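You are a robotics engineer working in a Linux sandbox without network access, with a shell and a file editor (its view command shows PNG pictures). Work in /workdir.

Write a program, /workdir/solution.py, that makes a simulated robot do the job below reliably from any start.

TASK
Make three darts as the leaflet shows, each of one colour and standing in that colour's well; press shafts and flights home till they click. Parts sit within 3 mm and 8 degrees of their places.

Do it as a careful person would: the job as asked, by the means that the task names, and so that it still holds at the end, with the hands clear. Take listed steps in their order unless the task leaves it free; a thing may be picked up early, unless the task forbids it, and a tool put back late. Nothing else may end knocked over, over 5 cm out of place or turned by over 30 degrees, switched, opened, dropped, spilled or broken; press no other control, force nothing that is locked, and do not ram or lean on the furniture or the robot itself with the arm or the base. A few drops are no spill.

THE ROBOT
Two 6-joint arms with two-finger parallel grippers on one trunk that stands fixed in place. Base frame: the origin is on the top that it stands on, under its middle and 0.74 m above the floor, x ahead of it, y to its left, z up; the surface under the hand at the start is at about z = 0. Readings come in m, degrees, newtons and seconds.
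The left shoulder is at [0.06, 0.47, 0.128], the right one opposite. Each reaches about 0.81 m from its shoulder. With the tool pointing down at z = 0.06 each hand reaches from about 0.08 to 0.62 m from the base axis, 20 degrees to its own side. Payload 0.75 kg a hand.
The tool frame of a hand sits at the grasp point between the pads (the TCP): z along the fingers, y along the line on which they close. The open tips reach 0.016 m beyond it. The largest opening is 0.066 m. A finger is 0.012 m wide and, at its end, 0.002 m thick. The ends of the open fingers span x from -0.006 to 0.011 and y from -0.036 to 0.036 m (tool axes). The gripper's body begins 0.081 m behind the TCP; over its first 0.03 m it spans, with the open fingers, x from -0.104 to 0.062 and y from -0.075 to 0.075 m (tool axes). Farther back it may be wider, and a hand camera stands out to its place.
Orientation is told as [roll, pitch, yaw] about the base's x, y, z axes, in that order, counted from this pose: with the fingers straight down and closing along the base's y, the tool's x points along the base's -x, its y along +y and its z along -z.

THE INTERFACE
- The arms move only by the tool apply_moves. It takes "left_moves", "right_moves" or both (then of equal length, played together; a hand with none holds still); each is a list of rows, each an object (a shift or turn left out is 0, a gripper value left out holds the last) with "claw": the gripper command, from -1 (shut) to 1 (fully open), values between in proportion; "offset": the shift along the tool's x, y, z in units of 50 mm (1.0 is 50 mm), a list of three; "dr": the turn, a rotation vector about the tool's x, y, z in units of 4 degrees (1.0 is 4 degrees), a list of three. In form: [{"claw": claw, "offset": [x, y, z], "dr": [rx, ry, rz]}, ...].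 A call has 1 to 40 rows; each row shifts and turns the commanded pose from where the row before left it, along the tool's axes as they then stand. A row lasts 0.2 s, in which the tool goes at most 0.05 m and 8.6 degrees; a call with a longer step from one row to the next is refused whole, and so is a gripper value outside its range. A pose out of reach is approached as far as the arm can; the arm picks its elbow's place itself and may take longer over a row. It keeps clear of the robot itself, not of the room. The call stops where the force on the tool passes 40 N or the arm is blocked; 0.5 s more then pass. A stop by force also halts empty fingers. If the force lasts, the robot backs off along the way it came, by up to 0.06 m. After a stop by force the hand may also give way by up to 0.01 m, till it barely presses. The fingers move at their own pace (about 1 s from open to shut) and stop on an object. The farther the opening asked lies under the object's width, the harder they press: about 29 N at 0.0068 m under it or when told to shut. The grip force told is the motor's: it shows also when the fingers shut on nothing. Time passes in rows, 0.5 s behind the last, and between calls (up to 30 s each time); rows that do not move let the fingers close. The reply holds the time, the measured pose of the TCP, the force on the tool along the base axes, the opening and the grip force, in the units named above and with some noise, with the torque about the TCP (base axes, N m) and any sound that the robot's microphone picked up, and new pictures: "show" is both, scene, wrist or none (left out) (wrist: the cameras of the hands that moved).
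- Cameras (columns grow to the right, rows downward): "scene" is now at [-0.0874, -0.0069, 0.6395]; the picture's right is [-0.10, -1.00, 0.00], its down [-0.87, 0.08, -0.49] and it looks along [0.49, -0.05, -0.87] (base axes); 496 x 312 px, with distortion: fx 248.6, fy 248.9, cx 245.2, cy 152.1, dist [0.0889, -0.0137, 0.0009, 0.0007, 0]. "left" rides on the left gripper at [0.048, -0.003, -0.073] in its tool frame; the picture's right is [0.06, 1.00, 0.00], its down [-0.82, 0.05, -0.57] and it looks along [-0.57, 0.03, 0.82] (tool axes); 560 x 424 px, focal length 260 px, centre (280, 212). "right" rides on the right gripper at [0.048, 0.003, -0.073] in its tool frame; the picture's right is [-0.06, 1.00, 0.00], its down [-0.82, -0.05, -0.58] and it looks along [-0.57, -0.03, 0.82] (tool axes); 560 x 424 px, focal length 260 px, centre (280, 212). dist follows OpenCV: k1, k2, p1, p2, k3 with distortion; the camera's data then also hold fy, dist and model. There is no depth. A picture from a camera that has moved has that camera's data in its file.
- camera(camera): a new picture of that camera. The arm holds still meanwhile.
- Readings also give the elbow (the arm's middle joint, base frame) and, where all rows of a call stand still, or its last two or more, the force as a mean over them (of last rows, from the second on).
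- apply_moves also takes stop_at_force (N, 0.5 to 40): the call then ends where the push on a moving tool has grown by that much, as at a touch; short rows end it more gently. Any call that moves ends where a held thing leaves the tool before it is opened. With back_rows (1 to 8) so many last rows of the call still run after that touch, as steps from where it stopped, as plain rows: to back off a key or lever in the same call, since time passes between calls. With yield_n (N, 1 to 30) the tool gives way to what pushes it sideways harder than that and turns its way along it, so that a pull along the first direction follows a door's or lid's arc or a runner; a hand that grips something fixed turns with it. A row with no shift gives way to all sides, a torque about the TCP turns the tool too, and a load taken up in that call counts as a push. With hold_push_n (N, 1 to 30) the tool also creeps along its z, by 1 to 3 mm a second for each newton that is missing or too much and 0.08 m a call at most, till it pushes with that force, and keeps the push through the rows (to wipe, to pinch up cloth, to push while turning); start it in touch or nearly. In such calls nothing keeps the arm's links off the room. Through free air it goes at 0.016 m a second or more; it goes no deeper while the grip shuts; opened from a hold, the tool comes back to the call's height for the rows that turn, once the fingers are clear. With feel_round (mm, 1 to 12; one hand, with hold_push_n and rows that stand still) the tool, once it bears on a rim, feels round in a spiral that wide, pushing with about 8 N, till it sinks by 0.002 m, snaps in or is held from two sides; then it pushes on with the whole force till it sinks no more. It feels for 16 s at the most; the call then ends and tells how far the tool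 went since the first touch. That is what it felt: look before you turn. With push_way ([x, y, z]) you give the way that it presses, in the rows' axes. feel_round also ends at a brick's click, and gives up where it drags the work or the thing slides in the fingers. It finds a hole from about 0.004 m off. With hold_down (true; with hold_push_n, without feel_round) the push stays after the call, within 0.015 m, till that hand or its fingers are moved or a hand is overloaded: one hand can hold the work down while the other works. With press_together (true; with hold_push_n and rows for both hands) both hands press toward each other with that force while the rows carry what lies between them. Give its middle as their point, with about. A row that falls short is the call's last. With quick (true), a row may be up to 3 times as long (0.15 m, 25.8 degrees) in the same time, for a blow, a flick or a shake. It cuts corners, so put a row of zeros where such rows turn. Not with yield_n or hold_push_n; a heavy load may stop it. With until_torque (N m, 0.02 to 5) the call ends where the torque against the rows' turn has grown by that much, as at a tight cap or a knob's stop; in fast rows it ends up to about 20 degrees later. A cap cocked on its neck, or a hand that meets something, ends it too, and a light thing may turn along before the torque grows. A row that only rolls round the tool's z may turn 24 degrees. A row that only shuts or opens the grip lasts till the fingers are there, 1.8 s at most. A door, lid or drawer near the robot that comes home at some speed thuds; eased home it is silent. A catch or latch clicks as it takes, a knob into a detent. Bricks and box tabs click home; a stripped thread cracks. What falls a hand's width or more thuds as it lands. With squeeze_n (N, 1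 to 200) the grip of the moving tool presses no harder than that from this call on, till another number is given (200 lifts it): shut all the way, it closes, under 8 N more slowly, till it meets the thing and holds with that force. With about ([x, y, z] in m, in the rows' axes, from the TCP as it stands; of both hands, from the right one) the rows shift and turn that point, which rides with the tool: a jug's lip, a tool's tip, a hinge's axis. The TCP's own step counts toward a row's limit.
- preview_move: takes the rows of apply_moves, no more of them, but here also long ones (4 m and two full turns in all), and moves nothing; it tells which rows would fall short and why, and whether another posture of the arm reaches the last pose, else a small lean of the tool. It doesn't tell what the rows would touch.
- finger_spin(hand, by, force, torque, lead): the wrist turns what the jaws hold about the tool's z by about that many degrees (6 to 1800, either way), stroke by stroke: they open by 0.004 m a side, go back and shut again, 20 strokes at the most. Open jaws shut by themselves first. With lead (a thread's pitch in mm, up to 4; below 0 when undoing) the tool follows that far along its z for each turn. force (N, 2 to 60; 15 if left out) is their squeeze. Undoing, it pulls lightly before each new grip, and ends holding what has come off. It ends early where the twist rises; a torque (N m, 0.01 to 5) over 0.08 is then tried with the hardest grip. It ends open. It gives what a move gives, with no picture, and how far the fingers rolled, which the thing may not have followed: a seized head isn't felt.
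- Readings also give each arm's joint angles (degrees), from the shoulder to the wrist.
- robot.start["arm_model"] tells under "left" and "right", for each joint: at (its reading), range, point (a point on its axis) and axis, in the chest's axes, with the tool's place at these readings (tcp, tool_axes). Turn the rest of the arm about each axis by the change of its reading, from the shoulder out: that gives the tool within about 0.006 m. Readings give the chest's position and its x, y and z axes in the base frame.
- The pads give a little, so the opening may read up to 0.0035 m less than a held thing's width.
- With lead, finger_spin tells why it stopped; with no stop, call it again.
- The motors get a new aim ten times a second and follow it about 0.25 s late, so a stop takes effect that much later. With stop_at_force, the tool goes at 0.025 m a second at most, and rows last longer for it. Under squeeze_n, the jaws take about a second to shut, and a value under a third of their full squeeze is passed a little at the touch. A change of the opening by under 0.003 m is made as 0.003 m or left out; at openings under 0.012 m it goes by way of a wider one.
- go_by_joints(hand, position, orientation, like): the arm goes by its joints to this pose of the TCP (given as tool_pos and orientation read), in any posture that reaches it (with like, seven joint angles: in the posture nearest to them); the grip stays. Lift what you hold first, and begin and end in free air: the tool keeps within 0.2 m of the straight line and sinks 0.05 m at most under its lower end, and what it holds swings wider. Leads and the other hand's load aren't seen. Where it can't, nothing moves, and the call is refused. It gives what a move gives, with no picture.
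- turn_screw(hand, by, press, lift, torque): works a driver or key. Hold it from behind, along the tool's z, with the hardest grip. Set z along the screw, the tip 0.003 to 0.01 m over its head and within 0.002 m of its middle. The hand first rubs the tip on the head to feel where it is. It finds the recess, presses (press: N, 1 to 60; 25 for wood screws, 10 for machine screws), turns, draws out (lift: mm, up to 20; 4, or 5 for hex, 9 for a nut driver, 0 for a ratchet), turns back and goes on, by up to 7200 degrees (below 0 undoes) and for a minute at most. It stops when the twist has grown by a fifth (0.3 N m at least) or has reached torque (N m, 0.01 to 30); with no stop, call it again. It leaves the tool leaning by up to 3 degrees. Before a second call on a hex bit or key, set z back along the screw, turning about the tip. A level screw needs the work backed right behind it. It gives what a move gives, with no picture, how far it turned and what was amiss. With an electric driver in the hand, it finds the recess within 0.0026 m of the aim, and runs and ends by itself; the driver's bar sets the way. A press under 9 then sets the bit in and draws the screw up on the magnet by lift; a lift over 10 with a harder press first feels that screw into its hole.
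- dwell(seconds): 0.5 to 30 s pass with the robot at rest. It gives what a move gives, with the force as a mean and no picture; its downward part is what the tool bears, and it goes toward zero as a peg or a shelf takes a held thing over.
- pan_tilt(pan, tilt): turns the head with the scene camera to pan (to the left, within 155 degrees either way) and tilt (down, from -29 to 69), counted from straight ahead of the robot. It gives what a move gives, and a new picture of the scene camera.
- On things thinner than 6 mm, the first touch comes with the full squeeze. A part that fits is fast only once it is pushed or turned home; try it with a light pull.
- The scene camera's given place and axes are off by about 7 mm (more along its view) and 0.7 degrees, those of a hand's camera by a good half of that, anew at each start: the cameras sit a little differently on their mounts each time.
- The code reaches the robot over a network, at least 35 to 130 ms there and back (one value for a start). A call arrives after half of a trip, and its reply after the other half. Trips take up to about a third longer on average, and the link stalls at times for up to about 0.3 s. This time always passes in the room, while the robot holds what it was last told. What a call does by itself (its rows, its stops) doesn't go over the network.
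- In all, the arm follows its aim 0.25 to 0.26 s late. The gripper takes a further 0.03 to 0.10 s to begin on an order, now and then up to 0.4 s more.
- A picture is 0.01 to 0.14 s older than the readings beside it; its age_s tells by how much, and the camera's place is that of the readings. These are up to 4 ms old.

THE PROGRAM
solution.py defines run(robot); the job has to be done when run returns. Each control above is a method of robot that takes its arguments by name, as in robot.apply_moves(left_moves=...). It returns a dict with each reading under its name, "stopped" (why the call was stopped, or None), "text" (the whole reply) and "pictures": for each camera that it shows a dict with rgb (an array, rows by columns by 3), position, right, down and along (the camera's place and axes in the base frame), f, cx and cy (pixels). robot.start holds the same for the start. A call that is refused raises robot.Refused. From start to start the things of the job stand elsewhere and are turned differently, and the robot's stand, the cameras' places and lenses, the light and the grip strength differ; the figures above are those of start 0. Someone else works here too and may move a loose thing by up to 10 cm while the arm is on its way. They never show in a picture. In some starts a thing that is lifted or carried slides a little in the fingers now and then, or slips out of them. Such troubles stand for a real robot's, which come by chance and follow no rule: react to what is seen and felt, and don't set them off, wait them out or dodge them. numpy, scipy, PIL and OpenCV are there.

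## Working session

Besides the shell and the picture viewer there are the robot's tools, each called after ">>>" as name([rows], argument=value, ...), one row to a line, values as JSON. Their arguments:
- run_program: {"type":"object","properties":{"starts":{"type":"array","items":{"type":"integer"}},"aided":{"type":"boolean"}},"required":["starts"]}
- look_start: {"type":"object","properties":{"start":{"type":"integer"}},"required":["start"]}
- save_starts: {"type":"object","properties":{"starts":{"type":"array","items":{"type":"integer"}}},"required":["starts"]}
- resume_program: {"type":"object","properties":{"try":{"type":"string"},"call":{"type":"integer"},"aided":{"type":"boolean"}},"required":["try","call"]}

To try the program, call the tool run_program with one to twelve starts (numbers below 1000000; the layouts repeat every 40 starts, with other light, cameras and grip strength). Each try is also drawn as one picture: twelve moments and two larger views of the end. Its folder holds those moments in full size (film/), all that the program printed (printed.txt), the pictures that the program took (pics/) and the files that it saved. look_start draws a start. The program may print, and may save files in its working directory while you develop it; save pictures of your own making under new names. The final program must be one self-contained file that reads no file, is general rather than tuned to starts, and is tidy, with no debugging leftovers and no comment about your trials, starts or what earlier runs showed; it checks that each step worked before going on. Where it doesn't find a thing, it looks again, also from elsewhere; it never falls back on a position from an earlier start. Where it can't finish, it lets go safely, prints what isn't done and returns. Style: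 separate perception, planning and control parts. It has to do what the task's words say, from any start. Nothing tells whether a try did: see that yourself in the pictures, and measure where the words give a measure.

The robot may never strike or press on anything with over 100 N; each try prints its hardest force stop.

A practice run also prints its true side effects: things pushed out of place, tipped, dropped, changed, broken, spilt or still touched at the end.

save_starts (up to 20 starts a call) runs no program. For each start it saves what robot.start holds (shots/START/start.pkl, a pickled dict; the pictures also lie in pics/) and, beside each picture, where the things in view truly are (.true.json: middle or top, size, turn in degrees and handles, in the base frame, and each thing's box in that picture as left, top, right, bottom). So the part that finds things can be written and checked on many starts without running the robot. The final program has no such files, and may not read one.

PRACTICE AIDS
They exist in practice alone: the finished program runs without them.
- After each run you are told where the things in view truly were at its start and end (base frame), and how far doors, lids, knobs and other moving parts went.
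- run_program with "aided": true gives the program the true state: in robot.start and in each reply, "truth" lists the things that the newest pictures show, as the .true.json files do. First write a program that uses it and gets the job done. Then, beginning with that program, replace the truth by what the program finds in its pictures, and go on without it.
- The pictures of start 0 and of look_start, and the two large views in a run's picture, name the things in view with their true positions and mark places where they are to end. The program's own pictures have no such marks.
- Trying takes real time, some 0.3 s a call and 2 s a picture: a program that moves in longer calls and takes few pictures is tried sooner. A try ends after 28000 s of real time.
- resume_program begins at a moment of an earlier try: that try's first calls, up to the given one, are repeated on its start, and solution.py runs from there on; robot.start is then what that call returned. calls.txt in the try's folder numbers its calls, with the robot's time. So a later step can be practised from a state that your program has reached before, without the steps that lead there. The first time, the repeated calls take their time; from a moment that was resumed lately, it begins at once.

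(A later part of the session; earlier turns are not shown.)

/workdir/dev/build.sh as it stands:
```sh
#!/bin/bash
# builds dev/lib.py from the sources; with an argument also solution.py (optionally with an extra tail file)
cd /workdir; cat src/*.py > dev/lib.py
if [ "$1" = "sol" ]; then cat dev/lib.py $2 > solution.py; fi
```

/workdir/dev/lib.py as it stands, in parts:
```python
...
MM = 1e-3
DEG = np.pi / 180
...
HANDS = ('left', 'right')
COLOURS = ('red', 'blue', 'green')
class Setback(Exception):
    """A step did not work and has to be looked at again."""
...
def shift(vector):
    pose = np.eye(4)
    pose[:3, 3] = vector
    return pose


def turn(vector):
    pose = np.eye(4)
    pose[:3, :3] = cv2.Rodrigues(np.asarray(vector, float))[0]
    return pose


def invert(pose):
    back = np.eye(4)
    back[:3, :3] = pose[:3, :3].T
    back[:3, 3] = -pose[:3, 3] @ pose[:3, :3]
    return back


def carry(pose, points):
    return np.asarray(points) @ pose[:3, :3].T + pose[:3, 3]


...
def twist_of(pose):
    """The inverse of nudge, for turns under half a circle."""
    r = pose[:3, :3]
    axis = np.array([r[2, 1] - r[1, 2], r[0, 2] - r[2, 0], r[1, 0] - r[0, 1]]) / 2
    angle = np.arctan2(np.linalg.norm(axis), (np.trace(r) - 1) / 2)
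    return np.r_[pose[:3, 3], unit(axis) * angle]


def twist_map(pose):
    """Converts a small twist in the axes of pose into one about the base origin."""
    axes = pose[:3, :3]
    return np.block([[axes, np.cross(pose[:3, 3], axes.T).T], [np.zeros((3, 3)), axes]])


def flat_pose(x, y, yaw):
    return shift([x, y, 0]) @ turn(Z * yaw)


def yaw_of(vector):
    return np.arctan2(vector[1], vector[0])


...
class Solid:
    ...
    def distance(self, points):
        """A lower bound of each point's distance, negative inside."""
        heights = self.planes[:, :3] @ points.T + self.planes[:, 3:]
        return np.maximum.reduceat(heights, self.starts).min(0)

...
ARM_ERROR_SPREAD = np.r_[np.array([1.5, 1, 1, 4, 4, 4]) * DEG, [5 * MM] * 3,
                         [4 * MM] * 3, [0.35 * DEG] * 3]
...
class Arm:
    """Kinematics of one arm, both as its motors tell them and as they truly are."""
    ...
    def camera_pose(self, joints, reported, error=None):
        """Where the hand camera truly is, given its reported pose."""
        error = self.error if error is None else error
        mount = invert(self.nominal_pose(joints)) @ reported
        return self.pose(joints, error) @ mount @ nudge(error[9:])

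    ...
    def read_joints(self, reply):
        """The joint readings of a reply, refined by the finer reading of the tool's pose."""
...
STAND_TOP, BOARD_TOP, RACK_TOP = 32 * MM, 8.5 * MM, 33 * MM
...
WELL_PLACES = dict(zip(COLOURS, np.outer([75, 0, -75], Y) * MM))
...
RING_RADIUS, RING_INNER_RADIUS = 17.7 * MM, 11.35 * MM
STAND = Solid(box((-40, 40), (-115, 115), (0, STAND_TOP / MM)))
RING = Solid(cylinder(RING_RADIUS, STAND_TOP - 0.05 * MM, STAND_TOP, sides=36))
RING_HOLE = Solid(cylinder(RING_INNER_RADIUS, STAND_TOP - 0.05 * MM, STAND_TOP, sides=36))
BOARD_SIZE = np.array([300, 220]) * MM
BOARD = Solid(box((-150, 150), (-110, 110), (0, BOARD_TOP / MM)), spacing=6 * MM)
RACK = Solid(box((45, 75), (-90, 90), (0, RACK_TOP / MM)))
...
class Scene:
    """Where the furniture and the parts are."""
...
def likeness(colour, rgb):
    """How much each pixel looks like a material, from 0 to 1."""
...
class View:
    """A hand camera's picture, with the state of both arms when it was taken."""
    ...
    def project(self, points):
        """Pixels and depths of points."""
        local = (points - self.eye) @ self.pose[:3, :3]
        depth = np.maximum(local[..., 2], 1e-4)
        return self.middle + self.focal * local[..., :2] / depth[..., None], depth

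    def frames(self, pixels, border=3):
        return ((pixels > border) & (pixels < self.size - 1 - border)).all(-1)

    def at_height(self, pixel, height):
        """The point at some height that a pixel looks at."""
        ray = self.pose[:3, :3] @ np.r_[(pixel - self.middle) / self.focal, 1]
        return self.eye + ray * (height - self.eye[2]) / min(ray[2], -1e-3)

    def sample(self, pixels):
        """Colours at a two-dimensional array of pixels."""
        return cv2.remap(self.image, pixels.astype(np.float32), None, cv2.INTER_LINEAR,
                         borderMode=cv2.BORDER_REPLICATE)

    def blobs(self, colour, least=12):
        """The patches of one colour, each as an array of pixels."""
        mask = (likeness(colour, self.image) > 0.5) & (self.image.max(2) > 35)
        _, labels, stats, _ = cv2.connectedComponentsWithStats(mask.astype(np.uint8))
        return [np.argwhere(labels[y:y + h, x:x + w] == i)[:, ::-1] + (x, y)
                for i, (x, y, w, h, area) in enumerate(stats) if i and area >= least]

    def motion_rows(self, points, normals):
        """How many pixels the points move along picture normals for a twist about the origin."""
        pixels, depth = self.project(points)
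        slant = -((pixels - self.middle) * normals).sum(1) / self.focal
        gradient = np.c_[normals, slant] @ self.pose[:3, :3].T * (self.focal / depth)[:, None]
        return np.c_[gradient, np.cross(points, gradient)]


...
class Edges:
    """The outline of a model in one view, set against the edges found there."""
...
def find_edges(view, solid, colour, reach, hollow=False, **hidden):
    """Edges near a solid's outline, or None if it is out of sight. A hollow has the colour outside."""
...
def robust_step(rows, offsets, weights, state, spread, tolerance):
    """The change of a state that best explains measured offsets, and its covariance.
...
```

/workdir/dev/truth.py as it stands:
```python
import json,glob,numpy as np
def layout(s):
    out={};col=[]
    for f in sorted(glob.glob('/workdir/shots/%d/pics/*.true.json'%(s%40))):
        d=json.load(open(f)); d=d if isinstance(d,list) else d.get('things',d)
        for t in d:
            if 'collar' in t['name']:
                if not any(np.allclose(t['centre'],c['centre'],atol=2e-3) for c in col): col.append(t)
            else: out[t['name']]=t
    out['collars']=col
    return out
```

>>> run_program(starts=[0,2,3,5,6,7,8,9,10,11], aided=true)

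```text
start 0: the program ran to its end; ended at 64 s after 55 calls; force stops 0; side effects: none; picture: runs/015_start0/film.png
truly, at the start (base frame, m): dart stand middle [0.261, -0.023, 0.016], turned -106.0 degrees; red dart nose middle [0.374, 0.088, 0.014], turned -58.0 degrees; brass collar middle [0.368, -0.278, 0.015], turned -52.0 degrees; blue dart nose middle [0.422, 0.338, 0.023], turned -147.0 degrees; brass collar middle [0.471, -0.266, 0.007], turned 90.0 degrees; green dart nose middle [0.326, 0.34, 0.023], turned 80.0 degrees; brass collar middle [0.283, -0.386, 0.015], turned -54.0 degrees; red dart shaft middle [0.358, 0.17, 0.071], turned -88.0 degrees; red dart flight middle [0.212, -0.213, 0.023], turned -39.0 degrees; blue dart shaft middle [0.354, 0.3, 0.071], turned -88.0 degrees; blue dart flight middle [0.405, -0.164, 0.014], turned -176.0 degrees; green dart shaft middle [0.356, 0.235, 0.071], turned -88.0 degrees; green dart flight middle [0.402, -0.45, 0.014], turned 93.0 degrees; shaft board middle [0.296, 0.233, 0.017], turned -88.0 degrees; dart leaflet middle [0.55, -0.026, 0.133], turned -88.0 degrees; flight board middle [0.311, -0.298, 0.011], turned -88.0 degrees
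truly, at the end (base frame, m): dart stand middle [0.261, -0.023, 0.016], turned -106.0 degrees; red dart nose middle [0.374, 0.088, 0.014], turned -58.0 degrees; brass collar middle [0.368, -0.278, 0.015], turned -52.0 degrees; blue dart nose middle [0.422, 0.338, 0.023], turned -147.0 degrees; brass collar middle [0.471, -0.266, 0.007], turned 90.0 degrees; green dart nose middle [0.326, 0.34, 0.023], turned 80.0 degrees; brass collar middle [0.283, -0.386, 0.015], turned -54.0 degrees; red dart shaft middle [0.358, 0.17, 0.071], turned -88.0 degrees; red dart flight middle [0.212, -0.213, 0.023], turned -39.0 degrees; blue dart shaft middle [0.354, 0.3, 0.071], turned -88.0 degrees; blue dart flight middle [0.405, -0.164, 0.014], turned -176.0 degrees; green dart shaft middle [0.356, 0.235, 0.071], turned -88.0 degrees; green dart flight middle [0.402, -0.45, 0.014], turned 93.0 degrees; flight board middle [0.311, -0.298, 0.011], turned -88.0 degrees; shaft board middle [0.296, 0.233, 0.017], turned -88.0 degrees; red t-shirt middle [0.39, -0.761, 0.002], its own corners (two of the hem, then the upper outer ends) [[0.208, -1.021, 0.002], [0.573, -1.02, 0.003], [0.665, -0.634, 0.003], [0.116, -0.634, 0.003]], the middle of its top edge [0.39, -0.537, 0.002], 100% lying open

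start 2: the program ran to its end; ended at 61 s after 55 calls; force stops 0; side effects: none; picture: runs/015_start2/film.png
truly, at the start (base frame, m): dart stand middle [0.248, -0.022, 0.016], turned -83.0 degrees; red dart nose middle [0.38, 0.018, 0.014], turned -21.0 degrees; brass collar middle [0.397, -0.256, 0.015], turned 167.0 degrees; blue dart nose middle [0.489, 0.276, 0.009], turned 98.0 degrees; brass collar middle [0.372, -0.083, 0.006], turned -27.0 degrees; green dart nose middle [0.402, 0.065, 0.014], turned -74.0 degrees; brass collar middle [0.191, -0.311, 0.015], turned 138.0 degrees; red dart shaft middle [0.377, 0.182, 0.071], turned -92.0 degrees; red dart flight middle [0.245, -0.289, 0.023], turned -51.0 degrees; blue dart shaft middle [0.381, 0.311, 0.071], turned -92.0 degrees; blue dart flight middle [0.425, -0.337, 0.023], turned -17.0 degrees; green dart shaft middle [0.379, 0.246, 0.071], turned -92.0 degrees; green dart flight middle [0.252, -0.436, 0.014], turned 26.0 degrees; flight board middle [0.304, -0.283, 0.011], turned -92.0 degrees; shaft board middle [0.319, 0.248, 0.017], turned -92.0 degrees; dart leaflet middle [0.557, -0.025, 0.133], turned -92.0 degrees
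truly, at the end (base frame, m): dart stand middle [0.248, -0.022, 0.016], turned -83.0 degrees; red dart nose middle [0.38, 0.018, 0.014], turned -21.0 degrees; brass collar middle [0.397, -0.256, 0.015], turned 167.0 degrees; blue dart nose middle [0.489, 0.276, 0.009], turned 98.0 degrees; brass collar middle [0.372, -0.083, 0.006], turned -27.0 degrees; green dart nose middle [0.402, 0.065, 0.014], turned -74.0 degrees; brass collar middle [0.191, -0.311, 0.015], turned 138.0 degrees; red dart shaft middle [0.377, 0.182, 0.071], turned -92.0 degrees; red dart flight middle [0.245, -0.289, 0.023], turned -51.0 degrees; blue dart shaft middle [0.381, 0.311, 0.071], turned -92.0 degrees; blue dart flight middle [0.425, -0.337, 0.023], turned -17.0 degrees; green dart shaft middle [0.379, 0.246, 0.071], turned -92.0 degrees; green dart flight middle [0.252, -0.436, 0.014], turned 26.0 degrees; flight board middle [0.304, -0.283, 0.011], turned -92.0 degrees; shaft board middle [0.319, 0.248, 0.017], turned -92.0 degrees; red t-shirt middle [0.39, -0.761, 0.002], its own corners (two of the hem, then the upper outer ends) [[0.208, -1.021, 0.002], [0.573, -1.02, 0.003], [0.665, -0.634, 0.003], [0.116, -0.634, 0.003]], the middle of its top edge [0.39, -0.537, 0.002], 100% lying open

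start 3: the program ran to its end; ended at 58 s after 55 calls; force stops 0; side effects: none; picture: runs/015_start3/film.png
truly, at the start (base frame, m): dart stand middle [0.289, -0.007, 0.016], turned -96.0 degrees; red dart nose middle [0.177, 0.062, 0.014], turned -142.0 degrees; blue dart nose middle [0.207, 0.328, 0.023], turned 43.0 degrees; green dart nose middle [0.169, 0.249, 0.009], turned 81.0 degrees; red dart shaft middle [0.396, 0.187, 0.071], turned -90.0 degrees; red dart flight middle [0.183, -0.34, 0.012], turned 35.0 degrees; blue dart shaft middle [0.397, 0.317, 0.071], turned -90.0 degrees; blue dart flight middle [0.346, -0.24, 0.023], turned 47.0 degrees; green dart shaft middle [0.397, 0.252, 0.071], turned -90.0 degrees; green dart flight middle [0.412, 0.029, 0.014], turned -71.0 degrees; shaft board middle [0.336, 0.253, 0.017], turned -90.0 degrees; dart leaflet middle [0.582, -0.014, 0.133], turned -90.0 degrees; flight board middle [0.335, -0.279, 0.011], turned -90.0 degrees
truly, at the end (base frame, m): dart stand middle [0.289, -0.007, 0.016], turned -96.0 degrees; red dart nose middle [0.177, 0.062, 0.014], turned -142.0 degrees; brass collar middle [0.168, -0.198, 0.007], turned 87.0 degrees; blue dart nose middle [0.207, 0.328, 0.023], turned 43.0 degrees; green dart nose middle [0.169, 0.249, 0.009], turned 81.0 degrees; red dart shaft middle [0.396, 0.187, 0.071], turned -90.0 degrees; red dart flight middle [0.183, -0.34, 0.012], turned 35.0 degrees; blue dart shaft middle [0.397, 0.317, 0.071], turned -90.0 degrees; blue dart flight middle [0.346, -0.24, 0.023], turned 47.0 degrees; green dart shaft middle [0.397, 0.252, 0.071], turned -90.0 degrees; green dart flight middle [0.412, 0.029, 0.014], turned -71.0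 degrees; flight board middle [0.335, -0.279, 0.011], turned -90.0 degrees; shaft board middle [0.336, 0.253, 0.017], turned -90.0 degrees; red t-shirt middle [0.39, -0.761, 0.002], its own corners (two of the hem, then the upper outer ends) [[0.208, -1.021, 0.002], [0.573, -1.02, 0.003], [0.665, -0.634, 0.003], [0.116, -0.634, 0.003]], the middle of its top edge [0.39, -0.537, 0.002], 100% lying open

start 5: the program ran to its end; ended at 61 s after 55 calls; force stops 0; side effects: none; picture: runs/015_start5/film.png
truly, at the start (base frame, m): dart stand middle [0.259, -0.019, 0.016], turned -88.0 degrees; red dart nose middle [0.174, -0.065, 0.014], turned 16.0 degrees; brass collar middle [0.419, -0.123, 0.006], turned 111.0 degrees; blue dart nose middle [0.425, 0.373, 0.014], turned 82.0 degrees; brass collar middle [0.362, -0.041, 0.006], turned 112.0 degrees; green dart nose middle [0.332, 0.185, 0.023], turned -70.0 degrees; brass collar middle [0.314, -0.495, 0.006], turned 81.0 degrees; red dart shaft middle [0.38, 0.173, 0.071], turned -90.0 degrees; red dart flight middle [0.336, -0.121, 0.014], turned 80.0 degrees; blue dart shaft middle [0.38, 0.303, 0.071], turned -90.0 degrees; blue dart flight middle [0.422, -0.233, 0.023], turned 96.0 degrees; green dart shaft middle [0.38, 0.238, 0.071], turned -90.0 degrees; green dart flight middle [0.183, -0.372, 0.023], turned -102.0 degrees; flight board middle [0.32, -0.293, 0.011], turned -90.0 degrees; shaft board middle [0.32, 0.238, 0.017], turned -90.0 degrees; dart leaflet middle [0.566, -0.028, 0.133], turned -90.0 degrees
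truly, at the end (base frame, m): dart stand middle [0.259, -0.019, 0.016], turned -88.0 degrees; red dart nose middle [0.174, -0.065, 0.014], turned 16.0 degrees; brass collar middle [0.419, -0.123, 0.006], turned 111.0 degrees; blue dart nose middle [0.425, 0.373, 0.014], turned 82.0 degrees; brass collar middle [0.362, -0.041, 0.006], turned 112.0 degrees; green dart nose middle [0.332, 0.185, 0.023], turned -70.0 degrees; brass collar middle [0.314, -0.495, 0.006], turned 81.0 degrees; red dart shaft middle [0.38, 0.173, 0.071], turned -90.0 degrees; red dart flight middle [0.336, -0.121, 0.014], turned 80.0 degrees; blue dart shaft middle [0.38, 0.303, 0.071], turned -90.0 degrees; blue dart flight middle [0.422, -0.233, 0.023], turned 96.0 degrees; green dart shaft middle [0.38, 0.238, 0.071], turned -90.0 degrees; green dart flight middle [0.183, -0.372, 0.023], turned -102.0 degrees; flight board middle [0.32, -0.293, 0.011], turned -90.0 degrees; shaft board middle [0.32, 0.238, 0.017], turned -90.0 degrees; red t-shirt middle [0.39, -0.761, 0.002], its own corners (two of the hem, then the upper outer ends) [[0.208, -1.021, 0.002], [0.573, -1.02, 0.003], [0.665, -0.634, 0.003], [0.116, -0.634, 0.003]], the middle of its top edge [0.39, -0.537, 0.002], 100% lying open

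start 6: the program ran to its end; ended at 58 s after 55 calls; force stops 0; side effects: none; picture: runs/015_start6/film.png
truly, at the start (base frame, m): dart stand middle [0.295, -0.024, 0.016], turned -80.0 degrees; red dart nose middle [0.297, 0.393, 0.014], turned -163.0 degrees; brass collar middle [0.404, -0.17, 0.006], turned 142.0 degrees; blue dart nose middle [0.478, 0.212, 0.009], turned 87.0 degrees; brass collar middle [0.348, -0.46, 0.006], turned -112.0 degrees; green dart nose middle [0.408, 0.004, 0.014], turned 75.0 degrees; brass collar middle [0.186, -0.429, 0.007], turned -179.0 degrees; red dart shaft middle [0.36, 0.167, 0.071], turned -89.0 degrees; red dart flight middle [0.195, -0.359, 0.023], turned -73.0 degrees; blue dart shaft middle [0.358, 0.297, 0.071], turned -89.0 degrees; blue dart flight middle [0.428, -0.295, 0.023], turned 93.0 degrees; green dart shaft middle [0.359, 0.232, 0.071], turned -89.0 degrees; green dart flight middle [0.402, -0.088, 0.014], turned 152.0 degrees; shaft board middle [0.299, 0.231, 0.017], turned -89.0 degrees; flight board middle [0.307, -0.3, 0.011], turned -89.0 degrees; dart leaflet middle [0.549, -0.031, 0.133], turned -89.0 degrees
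truly, at the end (base frame, m): dart stand middle [0.295, -0.024, 0.016], turned -80.0 degrees; red dart nose middle [0.297, 0.393, 0.014], turned -163.0 degrees; brass collar middle [0.404, -0.17, 0.006], turned 142.0 degrees; blue dart nose middle [0.478, 0.212, 0.009], turned 87.0 degrees; brass collar middle [0.348, -0.46, 0.006], turned -112.0 degrees; green dart nose middle [0.408, 0.004, 0.014], turned 75.0 degrees; brass collar middle [0.186, -0.429, 0.007], turned -179.0 degrees; red dart shaft middle [0.36, 0.167, 0.071], turned -89.0 degrees; red dart flight middle [0.195, -0.359, 0.023], turned -73.0 degrees; blue dart shaft middle [0.358, 0.297, 0.071], turned -89.0 degrees; blue dart flight middle [0.428, -0.295, 0.023], turned 93.0 degrees; green dart shaft middle [0.359, 0.232, 0.071], turned -89.0 degrees; green dart flight middle [0.402, -0.088, 0.014], turned 152.0 degrees; flight board middle [0.307, -0.3, 0.011], turned -89.0 degrees; shaft board middle [0.299, 0.231, 0.017], turned -89.0 degrees; red t-shirt middle [0.39, -0.761, 0.002], its own corners (two of the hem, then the upper outer ends) [[0.208, -1.021, 0.002], [0.573, -1.02, 0.003], [0.665, -0.634, 0.003], [0.116, -0.634, 0.003]], the middle of its top edge [0.39, -0.537, 0.002], 100% lying open

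start 7: the program ran to its end; ended at 61 s after 55 calls; force stops 0; side effects: none; picture: runs/015_start7/film.png
truly, at the start (base frame, m): dart stand middle [0.299, -0.002, 0.016], turned -82.0 degrees; red dart nose middle [0.211, 0.289, 0.023], turned 94.0 degrees; brass collar middle [0.412, 0.097, 0.006], turned -40.0 degrees; blue dart nose middle [0.383, 0.361, 0.023], turned 157.0 degrees; green dart nose middle [0.199, 0.013, 0.014], turned 62.0 degrees; brass collar middle [0.272, -0.396, 0.007], turned 4.0 degrees; red dart shaft middle [0.379, 0.195, 0.071], turned -91.0 degrees; red dart flight middle [0.208, -0.278, 0.023], turned -28.0 degrees; blue dart shaft middle [0.381, 0.324, 0.071], turned -91.0 degrees; blue dart flight middle [0.419, -0.145, 0.014], turned 46.0 degrees; green dart shaft middle [0.38, 0.259, 0.071], turned -91.0 degrees; green dart flight middle [0.354, -0.325, 0.023], turned -76.0 degrees; shaft board middle [0.32, 0.261, 0.017], turned -91.0 degrees; flight board middle [0.312, -0.271, 0.011], turned -91.0 degrees; dart leaflet middle [0.562, -0.009, 0.133], turned -91.0 degrees
truly, at the end (base frame, m): dart stand middle [0.299, -0.002, 0.016], turned -82.0 degrees; red dart nose middle [0.211, 0.289, 0.023], turned 94.0 degrees; blue dart nose middle [0.383, 0.361, 0.023], turned 157.0 degrees; green dart nose middle [0.199, 0.013, 0.014], turned 62.0 degrees; red dart shaft middle [0.379, 0.195, 0.071], turned -91.0 degrees; red dart flight middle [0.208, -0.278, 0.023], turned -28.0 degrees; blue dart shaft middle [0.381, 0.324, 0.071], turned -91.0 degrees; blue dart flight middle [0.419, -0.145, 0.014], turned 46.0 degrees; green dart shaft middle [0.38, 0.259, 0.071], turned -91.0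 degrees; green dart flight middle [0.354, -0.325, 0.023], turned -76.0 degrees; shaft board middle [0.32, 0.261, 0.017], turned -91.0 degrees; flight board middle [0.312, -0.271, 0.011], turned -91.0 degrees; red t-shirt middle [0.39, -0.761, 0.002], its own corners (two of the hem, then the upper outer ends) [[0.208, -1.021, 0.002], [0.573, -1.02, 0.003], [0.665, -0.634, 0.003], [0.116, -0.634, 0.003]], the middle of its top edge [0.39, -0.537, 0.002], 100% lying open

start 8: the program ran to its end; ended at 60 s after 55 calls; force stops 0; side effects: none; picture: runs/015_start8/film.png
truly, at the start (base frame, m): dart stand middle [0.27, -0.028, 0.016], turned -90.0 degrees; red dart nose middle [0.181, -0.011, 0.014], turned -103.0 degrees; brass collar middle [0.344, -0.122, 0.006], turned 119.0 degrees; blue dart nose middle [0.219, 0.335, 0.023], turned 32.0 degrees; brass collar middle [0.439, -0.093, 0.006], turned 166.0 degrees; green dart nose middle [0.426, 0.205, 0.023], turned -1.0 degrees; brass collar middle [0.293, -0.486, 0.006], turned -96.0 degrees; red dart shaft middle [0.38, 0.173, 0.071], turned -90.0 degrees; red dart flight middle [0.156, -0.219, 0.014], turned 50.0 degrees; blue dart shaft middle [0.38, 0.303, 0.071], turned -90.0 degrees; blue dart flight middle [0.358, -0.054, 0.014], turned 88.0 degrees; green dart shaft middle [0.38, 0.238, 0.071], turned -90.0 degrees; green dart flight middle [0.345, -0.195, 0.023], turned 139.0 degrees; flight board middle [0.32, -0.293, 0.011], turned -90.0 degrees; shaft board middle [0.32, 0.238, 0.017], turned -90.0 degrees; dart leaflet middle [0.566, -0.028, 0.133], turned -90.0 degrees
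truly, at the end (base frame, m): dart stand middle [0.27, -0.028, 0.016], turned -90.0 degrees; red dart nose middle [0.181, -0.011, 0.014], turned -103.0 degrees; brass collar middle [0.344, -0.122, 0.006], turned 119.0 degrees; blue dart nose middle [0.219, 0.335, 0.023], turned 32.0 degrees; brass collar middle [0.439, -0.093, 0.006], turned 166.0 degrees; green dart nose middle [0.426, 0.205, 0.023], turned -1.0 degrees; brass collar middle [0.293, -0.486, 0.006], turned -96.0 degrees; red dart shaft middle [0.38, 0.173, 0.071], turned -90.0 degrees; red dart flight middle [0.156, -0.219, 0.014], turned 50.0 degrees; blue dart shaft middle [0.38, 0.303, 0.071], turned -90.0 degrees; blue dart flight middle [0.358, -0.054, 0.014], turned 88.0 degrees; green dart shaft middle [0.38, 0.238, 0.071], turned -90.0 degrees; green dart flight middle [0.345, -0.195, 0.023], turned 139.0 degrees; flight board middle [0.32, -0.293, 0.011], turned -90.0 degrees; shaft board middle [0.32, 0.238, 0.017], turned -90.0 degrees; red t-shirt middle [0.39, -0.761, 0.002], its own corners (two of the hem, then the upper outer ends) [[0.208, -1.021, 0.002], [0.572, -1.021, 0.003], [0.664, -0.634, 0.003], [0.116, -0.634, 0.003]], the middle of its top edge [0.39, -0.537, 0.002], 100% lying open

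start 9: the program ran to its end; ended at 59 s after 55 calls; force stops 0; side effects: none; picture: runs/015_start9/film.png
truly, at the start (base frame, m): dart stand middle [0.275, -0.041, 0.016], turned -89.0 degrees; red dart nose middle [0.386, -0.016, 0.014], turned -137.0 degrees; brass collar middle [0.347, -0.482, 0.006], turned 123.0 degrees; blue dart nose middle [0.256, 0.382, 0.014], turned 119.0 degrees; brass collar middle [0.487, -0.271, 0.007], turned 100.0 degrees; green dart nose middle [0.164, -0.025, 0.014], turned 80.0 degrees; brass collar middle [0.341, -0.217, 0.015], turned 101.0 degrees; red dart shaft middle [0.38, 0.173, 0.071], turned -90.0 degrees; red dart flight middle [0.312, -0.26, 0.023], turned -104.0 degrees; blue dart shaft middle [0.38, 0.303, 0.071], turned -90.0 degrees; blue dart flight middle [0.395, -0.076, 0.014], turned 119.0 degrees; green dart shaft middle [0.38, 0.238, 0.071], turned -90.0 degrees; green dart flight middle [0.284, -0.425, 0.007], turned -56.0 degrees; shaft board middle [0.32, 0.238, 0.017], turned -90.0 degrees; flight board middle [0.32, -0.293, 0.011], turned -90.0 degrees; dart leaflet middle [0.566, -0.028, 0.133], turned -90.0 degrees
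truly, at the end (base frame, m): dart stand middle [0.275, -0.041, 0.016], turned -89.0 degrees; red dart nose middle [0.386, -0.016, 0.014], turned -137.0 degrees; brass collar middle [0.347, -0.482, 0.006], turned 123.0 degrees; blue dart nose middle [0.256, 0.382, 0.014], turned 119.0 degrees; brass collar middle [0.487, -0.271, 0.007], turned 100.0 degrees; green dart nose middle [0.164, -0.025, 0.014], turned 80.0 degrees; brass collar middle [0.341, -0.217, 0.015], turned 101.0 degrees; red dart shaft middle [0.38, 0.173, 0.071], turned -90.0 degrees; red dart flight middle [0.312, -0.26, 0.023], turned -104.0 degrees; blue dart shaft middle [0.38, 0.303, 0.071], turned -90.0 degrees; blue dart flight middle [0.395, -0.076, 0.014], turned 119.0 degrees; green dart shaft middle [0.38, 0.238, 0.071], turned -90.0 degrees; green dart flight middle [0.284, -0.425, 0.007], turned -56.0 degrees; flight board middle [0.32, -0.293, 0.011], turned -90.0 degrees; shaft board middle [0.32, 0.238, 0.017], turned -90.0 degrees; red t-shirt middle [0.39, -0.761, 0.002], its own corners (two of the hem, then the upper outer ends) [[0.208, -1.021, 0.002], [0.573, -1.02, 0.003], [0.665, -0.634, 0.003], [0.116, -0.634, 0.003]], the middle of its top edge [0.39, -0.537, 0.002], 100% lying open

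start 10: the program ran to its end; ended at 59 s after 55 calls; force stops 0; side effects: none; picture: runs/015_start10/film.png
truly, at the start (base frame, m): dart stand middle [0.28, -0.041, 0.016], turned -88.0 degrees; red dart nose middle [0.448, 0.319, 0.023], turned 153.0 degrees; brass collar middle [0.419, -0.494, 0.006], turned -126.0 degrees; blue dart nose middle [0.201, -0.063, 0.014], turned 55.0 degrees; brass collar middle [0.459, -0.431, 0.006], turned -69.0 degrees; green dart nose middle [0.335, 0.376, 0.014], turned 179.0 degrees; brass collar middle [0.388, -0.449, 0.006], turned 163.0 degrees; red dart shaft middle [0.38, 0.173, 0.071], turned -90.0 degrees; red dart flight middle [0.372, -0.14, 0.014], turned 147.0 degrees; blue dart shaft middle [0.38, 0.303, 0.071], turned -90.0 degrees; blue dart flight middle [0.194, -0.295, 0.023], turned -29.0 degrees; green dart shaft middle [0.38, 0.238, 0.071], turned -90.0 degrees; green dart flight middle [0.211, -0.386, 0.023], turned -149.0 degrees; shaft board middle [0.32, 0.238, 0.017], turned -90.0 degrees; dart leaflet middle [0.566, -0.028, 0.133], turned -90.0 degrees; flight board middle [0.32, -0.293, 0.011], turned -90.0 degrees
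truly, at the end (base frame, m): dart stand middle [0.28, -0.041, 0.016], turned -88.0 degrees; red dart nose middle [0.448, 0.319, 0.023], turned 153.0 degrees; brass collar middle [0.419, -0.494, 0.006], turned -126.0 degrees; blue dart nose middle [0.201, -0.063, 0.014], turned 55.0 degrees; brass collar middle [0.459, -0.431, 0.006], turned -69.0 degrees; green dart nose middle [0.335, 0.376, 0.014], turned 179.0 degrees; brass collar middle [0.388, -0.449, 0.006], turned 163.0 degrees; red dart shaft middle [0.38, 0.173, 0.071], turned -90.0 degrees; red dart flight middle [0.372, -0.14, 0.014], turned 147.0 degrees; blue dart shaft middle [0.38, 0.303, 0.071], turned -90.0 degrees; blue dart flight middle [0.194, -0.295, 0.023], turned -29.0 degrees; green dart shaft middle [0.38, 0.238, 0.071], turned -90.0 degrees; green dart flight middle [0.211, -0.386, 0.023], turned -149.0 degrees; flight board middle [0.32, -0.293, 0.011], turned -90.0 degrees; shaft board middle [0.32, 0.238, 0.017], turned -90.0 degrees; red t-shirt middle [0.39, -0.761, 0.002], its own corners (two of the hem, then the upper outer ends) [[0.208, -1.021, 0.002], [0.572, -1.021, 0.003], [0.664, -0.634, 0.003], [0.116, -0.634, 0.003]], the middle of its top edge [0.39, -0.537, 0.002], 100% lying open

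start 11: the program ran to its end; ended at 60 s after 55 calls; force stops 0; side effects: none; picture: runs/015_start11/film.png
truly, at the start (base frame, m): dart stand middle [0.253, -0.026, 0.016], turned -95.0 degrees; red dart nose middle [0.398, 0.051, 0.014], turned 85.0 degrees; blue dart nose middle [0.296, 0.113, 0.009], turned -178.0 degrees; brass collar middle [0.437, -0.359, 0.015], turned 103.0 degrees; green dart nose middle [0.195, 0.214, 0.023], turned 79.0 degrees; brass collar middle [0.296, -0.388, 0.015], turned -129.0 degrees; red dart shaft middle [0.38, 0.182, 0.071], turned -89.0 degrees; red dart flight middle [0.472, -0.313, 0.023], turned -79.0 degrees; blue dart shaft middle [0.377, 0.312, 0.071], turned -89.0 degrees; blue dart flight middle [0.159, -0.115, 0.014], turned 15.0 degrees; green dart shaft middle [0.379, 0.247, 0.071], turned -89.0 degrees; green dart flight middle [0.179, -0.38, 0.011], turned -169.0 degrees; dart leaflet middle [0.571, -0.015, 0.133], turned -89.0 degrees; shaft board middle [0.319, 0.246, 0.017], turned -89.0 degrees; flight board middle [0.331, -0.285, 0.011], turned -89.0 degrees
truly, at the end (base frame, m): dart stand middle [0.253, -0.026, 0.016], turned -95.0 degrees; red dart nose middle [0.398, 0.051, 0.014], turned 85.0 degrees; blue dart nose middle [0.296, 0.113, 0.009], turned -178.0 degrees; brass collar middle [0.437, -0.359, 0.015], turned 103.0 degrees; green dart nose middle [0.195, 0.214, 0.023], turned 79.0 degrees; red dart shaft middle [0.38, 0.182, 0.071], turned -89.0 degrees; red dart flight middle [0.472, -0.313, 0.023], turned -79.0 degrees; blue dart shaft middle [0.377, 0.312, 0.071], turned -89.0 degrees; blue dart flight middle [0.159, -0.115, 0.014], turned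 15.0 degrees; green dart shaft middle [0.379, 0.247, 0.071], turned -89.0 degrees; green dart flight middle [0.179, -0.38, 0.011], turned -169.0 degrees; flight board middle [0.331, -0.285, 0.011], turned -89.0 degrees; shaft board middle [0.319, 0.246, 0.017], turned -89.0 degrees; red t-shirt middle [0.39, -0.761, 0.002], its own corners (two of the hem, then the upper outer ends) [[0.208, -1.021, 0.002], [0.572, -1.021, 0.003], [0.664, -0.634, 0.003], [0.116, -0.634, 0.003]], the middle of its top edge [0.39, -0.537, 0.002], 100% lying open; dart leaflet middle [0.571, -0.015, 0.133], turned -89.0 degrees
```

```bash
cd /workdir; cat > src/45_calibration.py <<'E'
# =============================================================================
# Perception: the furniture, and the arms' calibration by it
# =============================================================================

def ring_pixels(view):
    """The middles of the stand's three painted rings in a picture, or None."""
    spots = []
    for colour in COLOURS:
        spots.append([])
        for blob in view.blobs(colour, least=40):
            outline = cv2.convexHull(blob.astype(np.int32))
            filled = cv2.moments(outline)
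            if filled['m00'] < 1.05 * len(blob):
                continue
            middle = np.array([filled['m10'], filled['m01']]) / filled['m00']
            rim = np.array([view.at_height(pixel, STAND_TOP) for pixel in outline[:, 0]])
            radii = np.linalg.norm(rim - view.at_height(middle, STAND_TOP), axis=1) / RING_RADIUS
            if 0.6 < radii.min() and radii.max() < 1.45:
                spots[-1].append(middle)
    spacing = np.linalg.norm(WELL_PLACES['red'])
    for trio in itertools.product(*spots):
        red, blue, green = (view.at_height(pixel, STAND_TOP) for pixel in trio)
        if (abs(np.linalg.norm(red - green) / (2 * spacing) - 1) < 0.2
                and np.linalg.norm((red + green) / 2 - blue) < 0.15 * spacing):
            return np.array(trio)
    return None


def stand_from_rings(view, pixels):
    red, blue, green = (view.at_height(pixel, STAND_TOP) for pixel in pixels)
    return flat_pose(*blue[:2], yaw_of(red - green) - 90 * DEG)


def ring_middles(view, stand, pixels):
    """Sets the rings' middles against the model's, in the form of edges."""
    points = np.repeat(carry(stand, np.array(list(WELL_PLACES.values())) + Z * STAND_TOP), 2, axis=0)
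    normals = np.tile(np.eye(2), (3, 1))
    offsets = ((np.repeat(pixels, 2, axis=0) - view.project(points)[0]) * normals).sum(1)
    return Edges(normals, view.motion_rows(points, normals), np.full(6, 9.0), offsets, np.ones(6, bool))


def stand_edges(view, stand, reach, scene=None):
    """Edges of the stand's top and of its rings."""
    things = scene.things() if scene else []
    found = [find_edges(view, STAND.at(stand), 'wood', reach, hiders=things, floor=8 * MM)]
    for colour, place in WELL_PLACES.items():
        for ring in (RING, RING_HOLE):
            found.append(find_edges(view, ring.at(stand @ shift(place)), colour, min(reach, 4),
                                    hollow=ring is RING_HOLE, hiders=things))
    return [edges for edges in found if edges]


def board_edges(view, board, reach, hiders):
    edges = find_edges(view, BOARD.at(board), 'wood', reach, hiders=hiders, floor=BOARD_TOP - 0.2 * MM)
    return [edges] if edges else []


def adjust(arms, furniture, sightings, tolerance):
    """One joint correction of the arms' errors and the furniture's poses.

    Each sighting is a view, the index of a piece of furniture and a list of edges.
    Returns the new poses and the share of the edges that they explain.
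    """
    count = len(ARM_ERROR_SPREAD)
    views = list({id(view): view for view, _, _ in sightings}.values())
    first_view = 2 * count + 3 * len(furniture)
    spread = np.r_[ARM_ERROR_SPREAD, ARM_ERROR_SPREAD, [0.1] * 3 * len(furniture),
                   [0.1 * MM, 0.1 * MM, 0.1 * MM, 0.03 * DEG, 0.03 * DEG, 0.03 * DEG] * len(views)]
    state = np.zeros(len(spread))
    state[:2 * count] = np.concatenate([arms[hand].error for hand in HANDS])
    rows, offsets, weights = [], [], []
    for view, index, found in sightings:
        arm, back = arms[view.hand], invert(view.pose)
        motion = np.zeros((6, len(spread)))
        for k, probe in enumerate(np.eye(count) * 1e-6):
            moved = arm.camera_pose(view.joints[view.hand], view.reported, arm.error + probe)
            motion[:, HANDS.index(view.hand) * count + k] = -twist_of(moved @ back) / 1e-6
        motion[:, 2 * count + 3 * index + np.arange(3)] = twist_map(furniture[index])[:, (0, 1, 5)]
        motion[:, first_view + 6 * views.index(view) + np.arange(6)] = twist_map(view.pose)
        for edges in found:
            rows.append(edges.rows[edges.found] @ motion)
            offsets.append(edges.offsets[edges.found])
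            weights.append(edges.weights[edges.found])
    rows, offsets, weights = np.vstack(rows), np.concatenate(offsets), np.concatenate(weights)
    step, _ = robust_step(rows, offsets, weights, state, spread, tolerance)
    for i, hand in enumerate(HANDS):
        arms[hand].error += step[i * count:(i + 1) * count]
    moves = step[2 * count:first_view].reshape(-1, 3)
    explained = np.average(np.abs(offsets - rows @ step) < 2 * tolerance, weights=weights)
    return [pose @ flat_pose(*move) for pose, move in zip(furniture, moves)], explained


def find_boards(views, stand):
    """Finds a board on either side of the robot in a map of wood-coloured places."""
    cell = 4 * MM
    xs, ys = np.arange(-0.1, 0.75, cell), np.arange(-0.75, 0.75, cell)
    grid = np.stack([*np.meshgrid(xs, ys, indexing='ij'), np.full((len(xs), len(ys)), BOARD_TOP)], -1)
    votes, seen = np.zeros(grid.shape[:2]), np.zeros(grid.shape[:2])
    for view in views:
        pixels, depth = view.project(grid)
        rgb = view.sample(np.clip(pixels, -9, 999))
        clear = view.frames(pixels) & (depth > 0.05) & (rgb.max(2) > 70)
        votes += clear * (2 * likeness('wood', rgb) - 1)
        seen += clear
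    wood = (votes / np.maximum(seen, 1)).astype(np.float32)
    wood[STAND.at(stand).distance(grid.reshape(-1, 3)).reshape(wood.shape) < 0.015] = 0
    around = np.stack(np.meshgrid(*[np.arange(-55, 56) * cell] * 2, indexing='ij'), -1)
    best = {}
    for yaw in np.arange(-24, 25, 1.5) * DEG:
        beyond = (np.abs(around @ turn(Z * yaw)[:2, :2]) - BOARD_SIZE / 2).max(-1)
        kernel = np.where(np.abs(beyond) < 0.025, -np.sign(beyond), 0).astype(np.float32)
        match = cv2.filter2D(wood, -1, kernel, borderType=cv2.BORDER_CONSTANT)
        for side in (1, -1):
            scores = np.where(grid[..., 1] * side > 0.1, match, -np.inf)
            at = np.unravel_index(scores.argmax(), scores.shape)
            if side not in best or scores[at] > best[side][0]:
                best[side] = scores[at], flat_pose(*grid[at][:2], yaw)
    return [best[1][1], best[-1][1]]


def calibrate(arms, views):
    """Calibrates both arms by the stand and the boards, and returns the scene."""
    def settle(furniture, sightings, tolerance):
        furniture, explained = adjust(arms, furniture, sightings, tolerance)
        for view in views:
            view.place(arms)
        return furniture, explained

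    rings = [(view, pixels) for view in views if (pixels := ring_pixels(view)) is not None]
    if {view.hand for view, _ in rings} != set(HANDS):
        raise Setback('the stand is not seen by both hands')
    guesses = [stand_from_rings(view, pixels) for view, pixels in rings]
    stand = min(guesses, key=lambda a: sum(np.linalg.norm(a - b) for b in guesses))
    for tolerance in (20, 6, 2):
        (stand,), _ = settle([stand], [(view, 0, [ring_middles(view, stand, pixels)])
                                       for view, pixels in rings], tolerance)
    for reach in (10, 5, 3):
        (stand,), _ = settle([stand], [(view, 0, stand_edges(view, stand, reach))
                                       for view, _ in rings], reach / 5)
    furniture = [stand] + find_boards(views, stand)
    for reach in (14, 8, 4, 3, 2):
        hiders = [STAND.at(furniture[0]), RACK.at(furniture[1])]
        sightings = [(view, 0, stand_edges(view, furniture[0], reach)) for view in views]
        sightings += [(view, i, board_edges(view, furniture[i], reach, hiders))
                      for view in views for i in (1, 2)]
        furniture, explained = settle(furniture, sightings, reach / 5)
    if explained < 0.75:
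        raise Setback('the furniture does not fit the pictures')
    return Scene(furniture[0], furniture[1:])


E
dev/build.sh; cat > dev/tcal.py <<'E'
import os; os.environ['OMP_NUM_THREADS']='1'
import sys; sys.path.insert(0,'/workdir/dev')
import lib
from lib import *
from truth import layout
import pickle,time
np.set_printoptions(precision=1,suppress=True,linewidth=220)
def load(d):
    log=pickle.load(open(d+'/log.pkl','rb')); arms={h:Arm(h) for h in HANDS}
    return log,arms,[View(r,r['hand'],arms) for r in log]
if __name__=='__main__':
  oa=lib.adjust; EX=[]
  def adj(*a):
      o=oa(*a); EX.append(o[1]); return o
  lib.adjust=adj
  for d in sys.argv[1:]:
    log,arms,views=load(d); t=time.time(); EX.clear()
    nr=''.join(v.hand[0] for v in views if ring_pixels(v) is not None)
    try: sc=calibrate(arms,views)
    except Setback as e: print(d,e,nr,np.array(EX)*100); continue
    L=layout(int(d.split('start')[1]))
    err=[np.r_[(P[:2,3]-L[n]['centre'][:2])*1000,yaw_of(P[:,0])/DEG-L[n]['yaw']-90] for P,n in zip([sc.stand]+sc.boards,('dart stand','shaft board','flight board'))]
    print(d[-8:],nr,'%.1fs'%(time.time()-t),(np.array(EX)*100).round().astype(int),*err)
    for h in HANDS: e=arms[h].error; print('    ',h[0],e[:6]/DEG,e[6:12]*1000,e[12:]/DEG)
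    pickle.dump(({h:arms[h].error for h in HANDS},sc.stand,sc.boards),open(d+'/cal.pkl','wb'))
E
python dev/tcal.py runs/015_start{0,2,3,5,6} > tmp/o1.txt 2>&1 & python dev/tcal.py runs/015_start{7,8,9,10,11}; wait; cat tmp/o1.txt
cat > tmp/t.py <<'E'
import sys; sys.path.insert(0,'/workdir/dev')
from tcal import *
import glob
np.set_printoptions(precision=2)
for d in sorted(glob.glob('runs/015*'))[:6]:
    log=pickle.load(open(d+'/log.pkl','rb'))
    for h in HANDS:
        a=Arm(h); L=[r for r in log if r['hand']==h]
        lag=np.array([r['cmd']-a.read_joints(r) for r in L])/DEG; lag1=np.array([r['cmd']-r['q1'] for r in L])/DEG; w=np.array([r['way'] for r in L])
        o=[np.linalg.lstsq(np.c_[np.ones(9),w[:,j]],lag[:,j],rcond=None) for j in range(6)]
        print(d[-2:],h[0],'c',np.array([x[0][0] for x in o]),'b',np.array([x[0][1] for x in o]),'sd',np.array([np.sqrt(x[1].sum()/7) for x in o]),'late',((lag1-lag)*w).mean(0))
E
python tmp/t.py
```

```text
5_start7 lrr 3.1s [100 100 100 100  99  91  96  98  95  93  92] [ 1.2 -1.9 -0.5] [ 1. -2.  0.] [ 0.5 -1.7  0.1]
     l [ 0.4 -0.2  0.2 -1.7 -0.7  2.7] [ 0.2  1.5  1.2  1.  -3.4  3.8] [ 0.  -0.3 -0.1]
     r [-0.   0.3 -0.6  0.1  1.1 -1.6] [-0.2 -1.5 -0.1 -0.7 -1.6 -3.6] [0.  0.3 0.2]
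5_start8 lrr 2.9s [100 100 100  99  96  86  95  98  95  93  91] [2.5 1.9 0.2] [1.2 2.1 0.2] [3.2 1.3 0.2]
     l [-1.3  0.6 -1.   4.5  1.4 -2.6] [-0.2 -1.4 -1.1 -0.2  1.5  1.4] [ 0.2 -0.2 -0.2]
     r [ 1.1  0.3 -0.2 -2.7 -0.7  2.9] [0.2 1.4 0.8 1.6 2.2 5.5] [ 0.  -0.1 -0. ]
5_start9 llr 2.9s [100 100 100 100  94  87  98  99  96  94  91] [-1.1 -2.6 -0.4] [-0.2 -1.7 -0.2] [-2.3 -3.9 -0.3]
     l [-1.   0.2  0.   2.8 -0.2 -2. ] [ 0.1 -3.1  0.6  0.7 -0.3  3.8] [-0.   0.1  0. ]
     r [ 1.2  0.4 -0.1 -4.8  1.1  1.4] [-0.1  3.1 -0.  -1.3  1.3 -1.7] [ 0.5  0.1 -0. ]
_start10 llrrr 3.0s [100 100 100 100  99  85  96  98  95  92  89] [-3.4  1.5 -0. ] [-5.   2.   0.2] [-2.7  0.8  0.3]
     l [ 0.2  0.2 -0.3  0.1  2.3 -2.1] [ 0.6  0.8  0.6  1.2 -0.5  0.1] [0.1 0.2 0. ]
     r [ 0.7  0.4 -0.4 -1.4  0.7  0.8] [-0.6 -0.8  0.1  0.5 -2.4  0.4] [ 0.4 -0.1 -0.1]
_start11 lrr 2.8s [100 100 100 100  98  87  95  96  92  88  86] [ 0.7  1.4 -0.2] [-1.1  1.2  0.5] [1.  0.5 0.5]
     l [ 0.2  0.  -0.3  0.2  0.8 -5.4] [ 0.4  0.3 -0.2  0.8 -1.3  1.5] [-0.3 -0.2 -0.3]
     r [ 0.3  0.6 -0.8 -0.6  0.   7.7] [-0.4 -0.3 -0.1 -0.9 -0.  -0.2] [-0.2 -0.1 -0. ]
5_start0 lllrrr 3.3s [100 100 100  99  99  86  94  96  95  91  89] [-0.1 -3.4 -0.7] [ 3.1 -2.7 -1. ] [-2.5 -3.9 -1. ]
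     l [-0.5  0.3 -0.6  0.  -0.9  0.1] [-0.6 -0.7  0.2  0.3 -2.2 -4. ] [ 0.1 -0.6 -0.4]
     r [-0.4  0.2 -0.1 -0.8  1.8 -2.8] [0.6 0.7 0.4 0.3 0.4 2.6] [-0.2  0.1  0. ]
5_start2 lr 3.0s [100 100 100 100  91  83  95  98  95  93  91] [-4.9 -1.5 -0.1] [-5.8 -0.1  0.4] [-6.  -1.5  0.3]
     l [-0.4  0.2 -0.1  1.   2.   0.1] [ 0.7 -1.1  0.9  1.8 -1.3 -1.3] [0.5 0.3 0.2]
     r [ 1.3  0.4 -0.1 -4.6  1.7 -2.4] [-0.7  1.1 -0.2 -0.4 -1.6  5.1] [ 0.2 -0.5 -0.4]
5_start3 llrrrr 3.1s [100 100 100  99  98  87  97  99  96  94  91] [ 1.  -2.3 -0.5] [ 2.  -2.1 -0.4] [-0.4 -2.2 -0.4]
     l [-0.7  0.1  0.1  1.4 -0.9 -4.6] [-0.4 -1.1  1.1  2.4  0.5 -5.1] [-0.5 -0.1 -0.1]
     r [ 0.2 -0.   0.3 -1.6  0.5 -0.5] [ 0.4  1.1  0.8 -3.1  2.3  3.5] [-0.1 -0.1 -0.1]
5_start5 lrrr 3.0s [100 100 100  99 100  87  96  97  94  91  89] [ 1.   3.1 -0.3] [0.3 3.6 0. ] [0.7 2.3 0.1]
     l [ 0.2  0.2  0.1  0.  -0.4  1. ] [-0.5  1.7  1.4  0.6 -2.8 -1.4] [-0.1 -0.3 -0.2]
     r [-0.9  0.1 -0.3  2.7 -0.   0.6] [ 0.5 -1.7  0.4 -4.3  2.2  4.6] [ 0.2 -0.2 -0.1]
5_start6 lllrrr 3.0s [100 100 100  97  96  84  97  98  95  92  90] [-1.6  1.1  0.9] [-4.3  1.9  0.4] [1.2 0.9 0.5]
     l [ 0.4 -0.   0.   0.2  1.8  2.3] [ 0.4  1.1  0.5  1.6  2.4 11.3] [-0.1  0.1  0.1]
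     r [ 0.2  0.  -0.   1.1 -0.9 -3.2] [-0.4 -1.1  0.6  4.  -2.4  5.5] [ 0.6 -0.1 -0.1]
t0 l c [-0.18  0.06 -0.29  0.42  0.05 -0.23] b [0.04 0.28 0.16 0.23 0.31 0.34] sd [0.25 0.14 0.31 0.29 0.25 0.35] late [0.01 0.04 0.11 0.08 0.02 0.05]
t0 r c [ 0.13 -0.17  0.05 -0.26 -0.13  0.03] b [0.08 0.55 0.38 0.14 0.32 0.13] sd [0.3  0.26 0.33 0.34 0.23 0.34] late [0.01 0.06 0.09 0.06 0.03 0.06]
10 l c [-0.3   0.04 -0.47  0.52  0.27 -0.26] b [0.03 0.44 0.35 0.19 0.27 0.13] sd [0.22 0.18 0.13 0.31 0.32 0.37] late [0.02 0.05 0.08 0.14 0.   0.01]
10 r c [-0.02 -0.27 -0.06 -0.01  0.02  0.04] b [0.04 0.43 0.35 0.17 0.11 0.15] sd [0.16 0.13 0.22 0.25 0.09 0.1 ] late [0.   0.04 0.06 0.08 0.04 0.02]
11 l c [-0.3   0.02 -0.3   0.44  0.11 -0.28] b [0.02 0.56 0.41 0.21 0.24 0.23] sd [0.33 0.18 0.24 0.38 0.18 0.41] late [0.01 0.04 0.06 0.12 0.05 0.1 ]
11 r c [-0.01 -0.14 -0.13  0.04 -0.06  0.02] b [-0.04  0.42  0.1   0.15  0.29  0.19] sd [0.21 0.2  0.34 0.23 0.15 0.26] late [-0.03  0.02  0.06  0.1   0.04  0.13]
t2 l c [-0.16  0.02 -0.23  0.3   0.12 -0.14] b [0.01 0.51 0.31 0.16 0.23 0.14] sd [0.24 0.25 0.19 0.3  0.21 0.34] late [0.03 0.06 0.11 0.12 0.03 0.1 ]
t2 r c [ 0.26  0.11 -0.31 -0.3   0.03  0.26] b [0.03 0.52 0.43 0.16 0.3  0.11] sd [0.22 0.23 0.1  0.31 0.2  0.27] late [0.01 0.05 0.11 0.13 0.06 0.07]
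t3 l c [-0.03 -0.13 -0.09  0.04  0.03 -0.02] b [-0.02  0.55  0.36  0.16  0.25  0.17] sd [0.19 0.12 0.17 0.31 0.18 0.21] late [ 0.01  0.02  0.04  0.09  0.04 -0.  ]
t3 r c [ 0.26  0.13 -0.39 -0.37  0.06  0.22] b [-0.07  0.55  0.44  0.2   0.32  0.09] sd [0.29 0.19 0.18 0.35 0.23 0.33] late [0.01 0.02 0.04 0.07 0.02 0.06]
t5 l c [-0.2   0.05 -0.23  0.32  0.21 -0.19] b [0.02 0.53 0.38 0.19 0.09 0.25] sd [0.15 0.28 0.36 0.31 0.26 0.18] late [0.01 0.03 0.07 0.12 0.03 0.08]
t5 r c [ 0.26 -0.18 -0.11 -0.31 -0.01  0.13] b [-0.02  0.46  0.46  0.17  0.32  0.29] sd [0.21 0.34 0.41 0.34 0.3  0.35] late [0.01 0.04 0.06 0.1  0.03 0.05]
```

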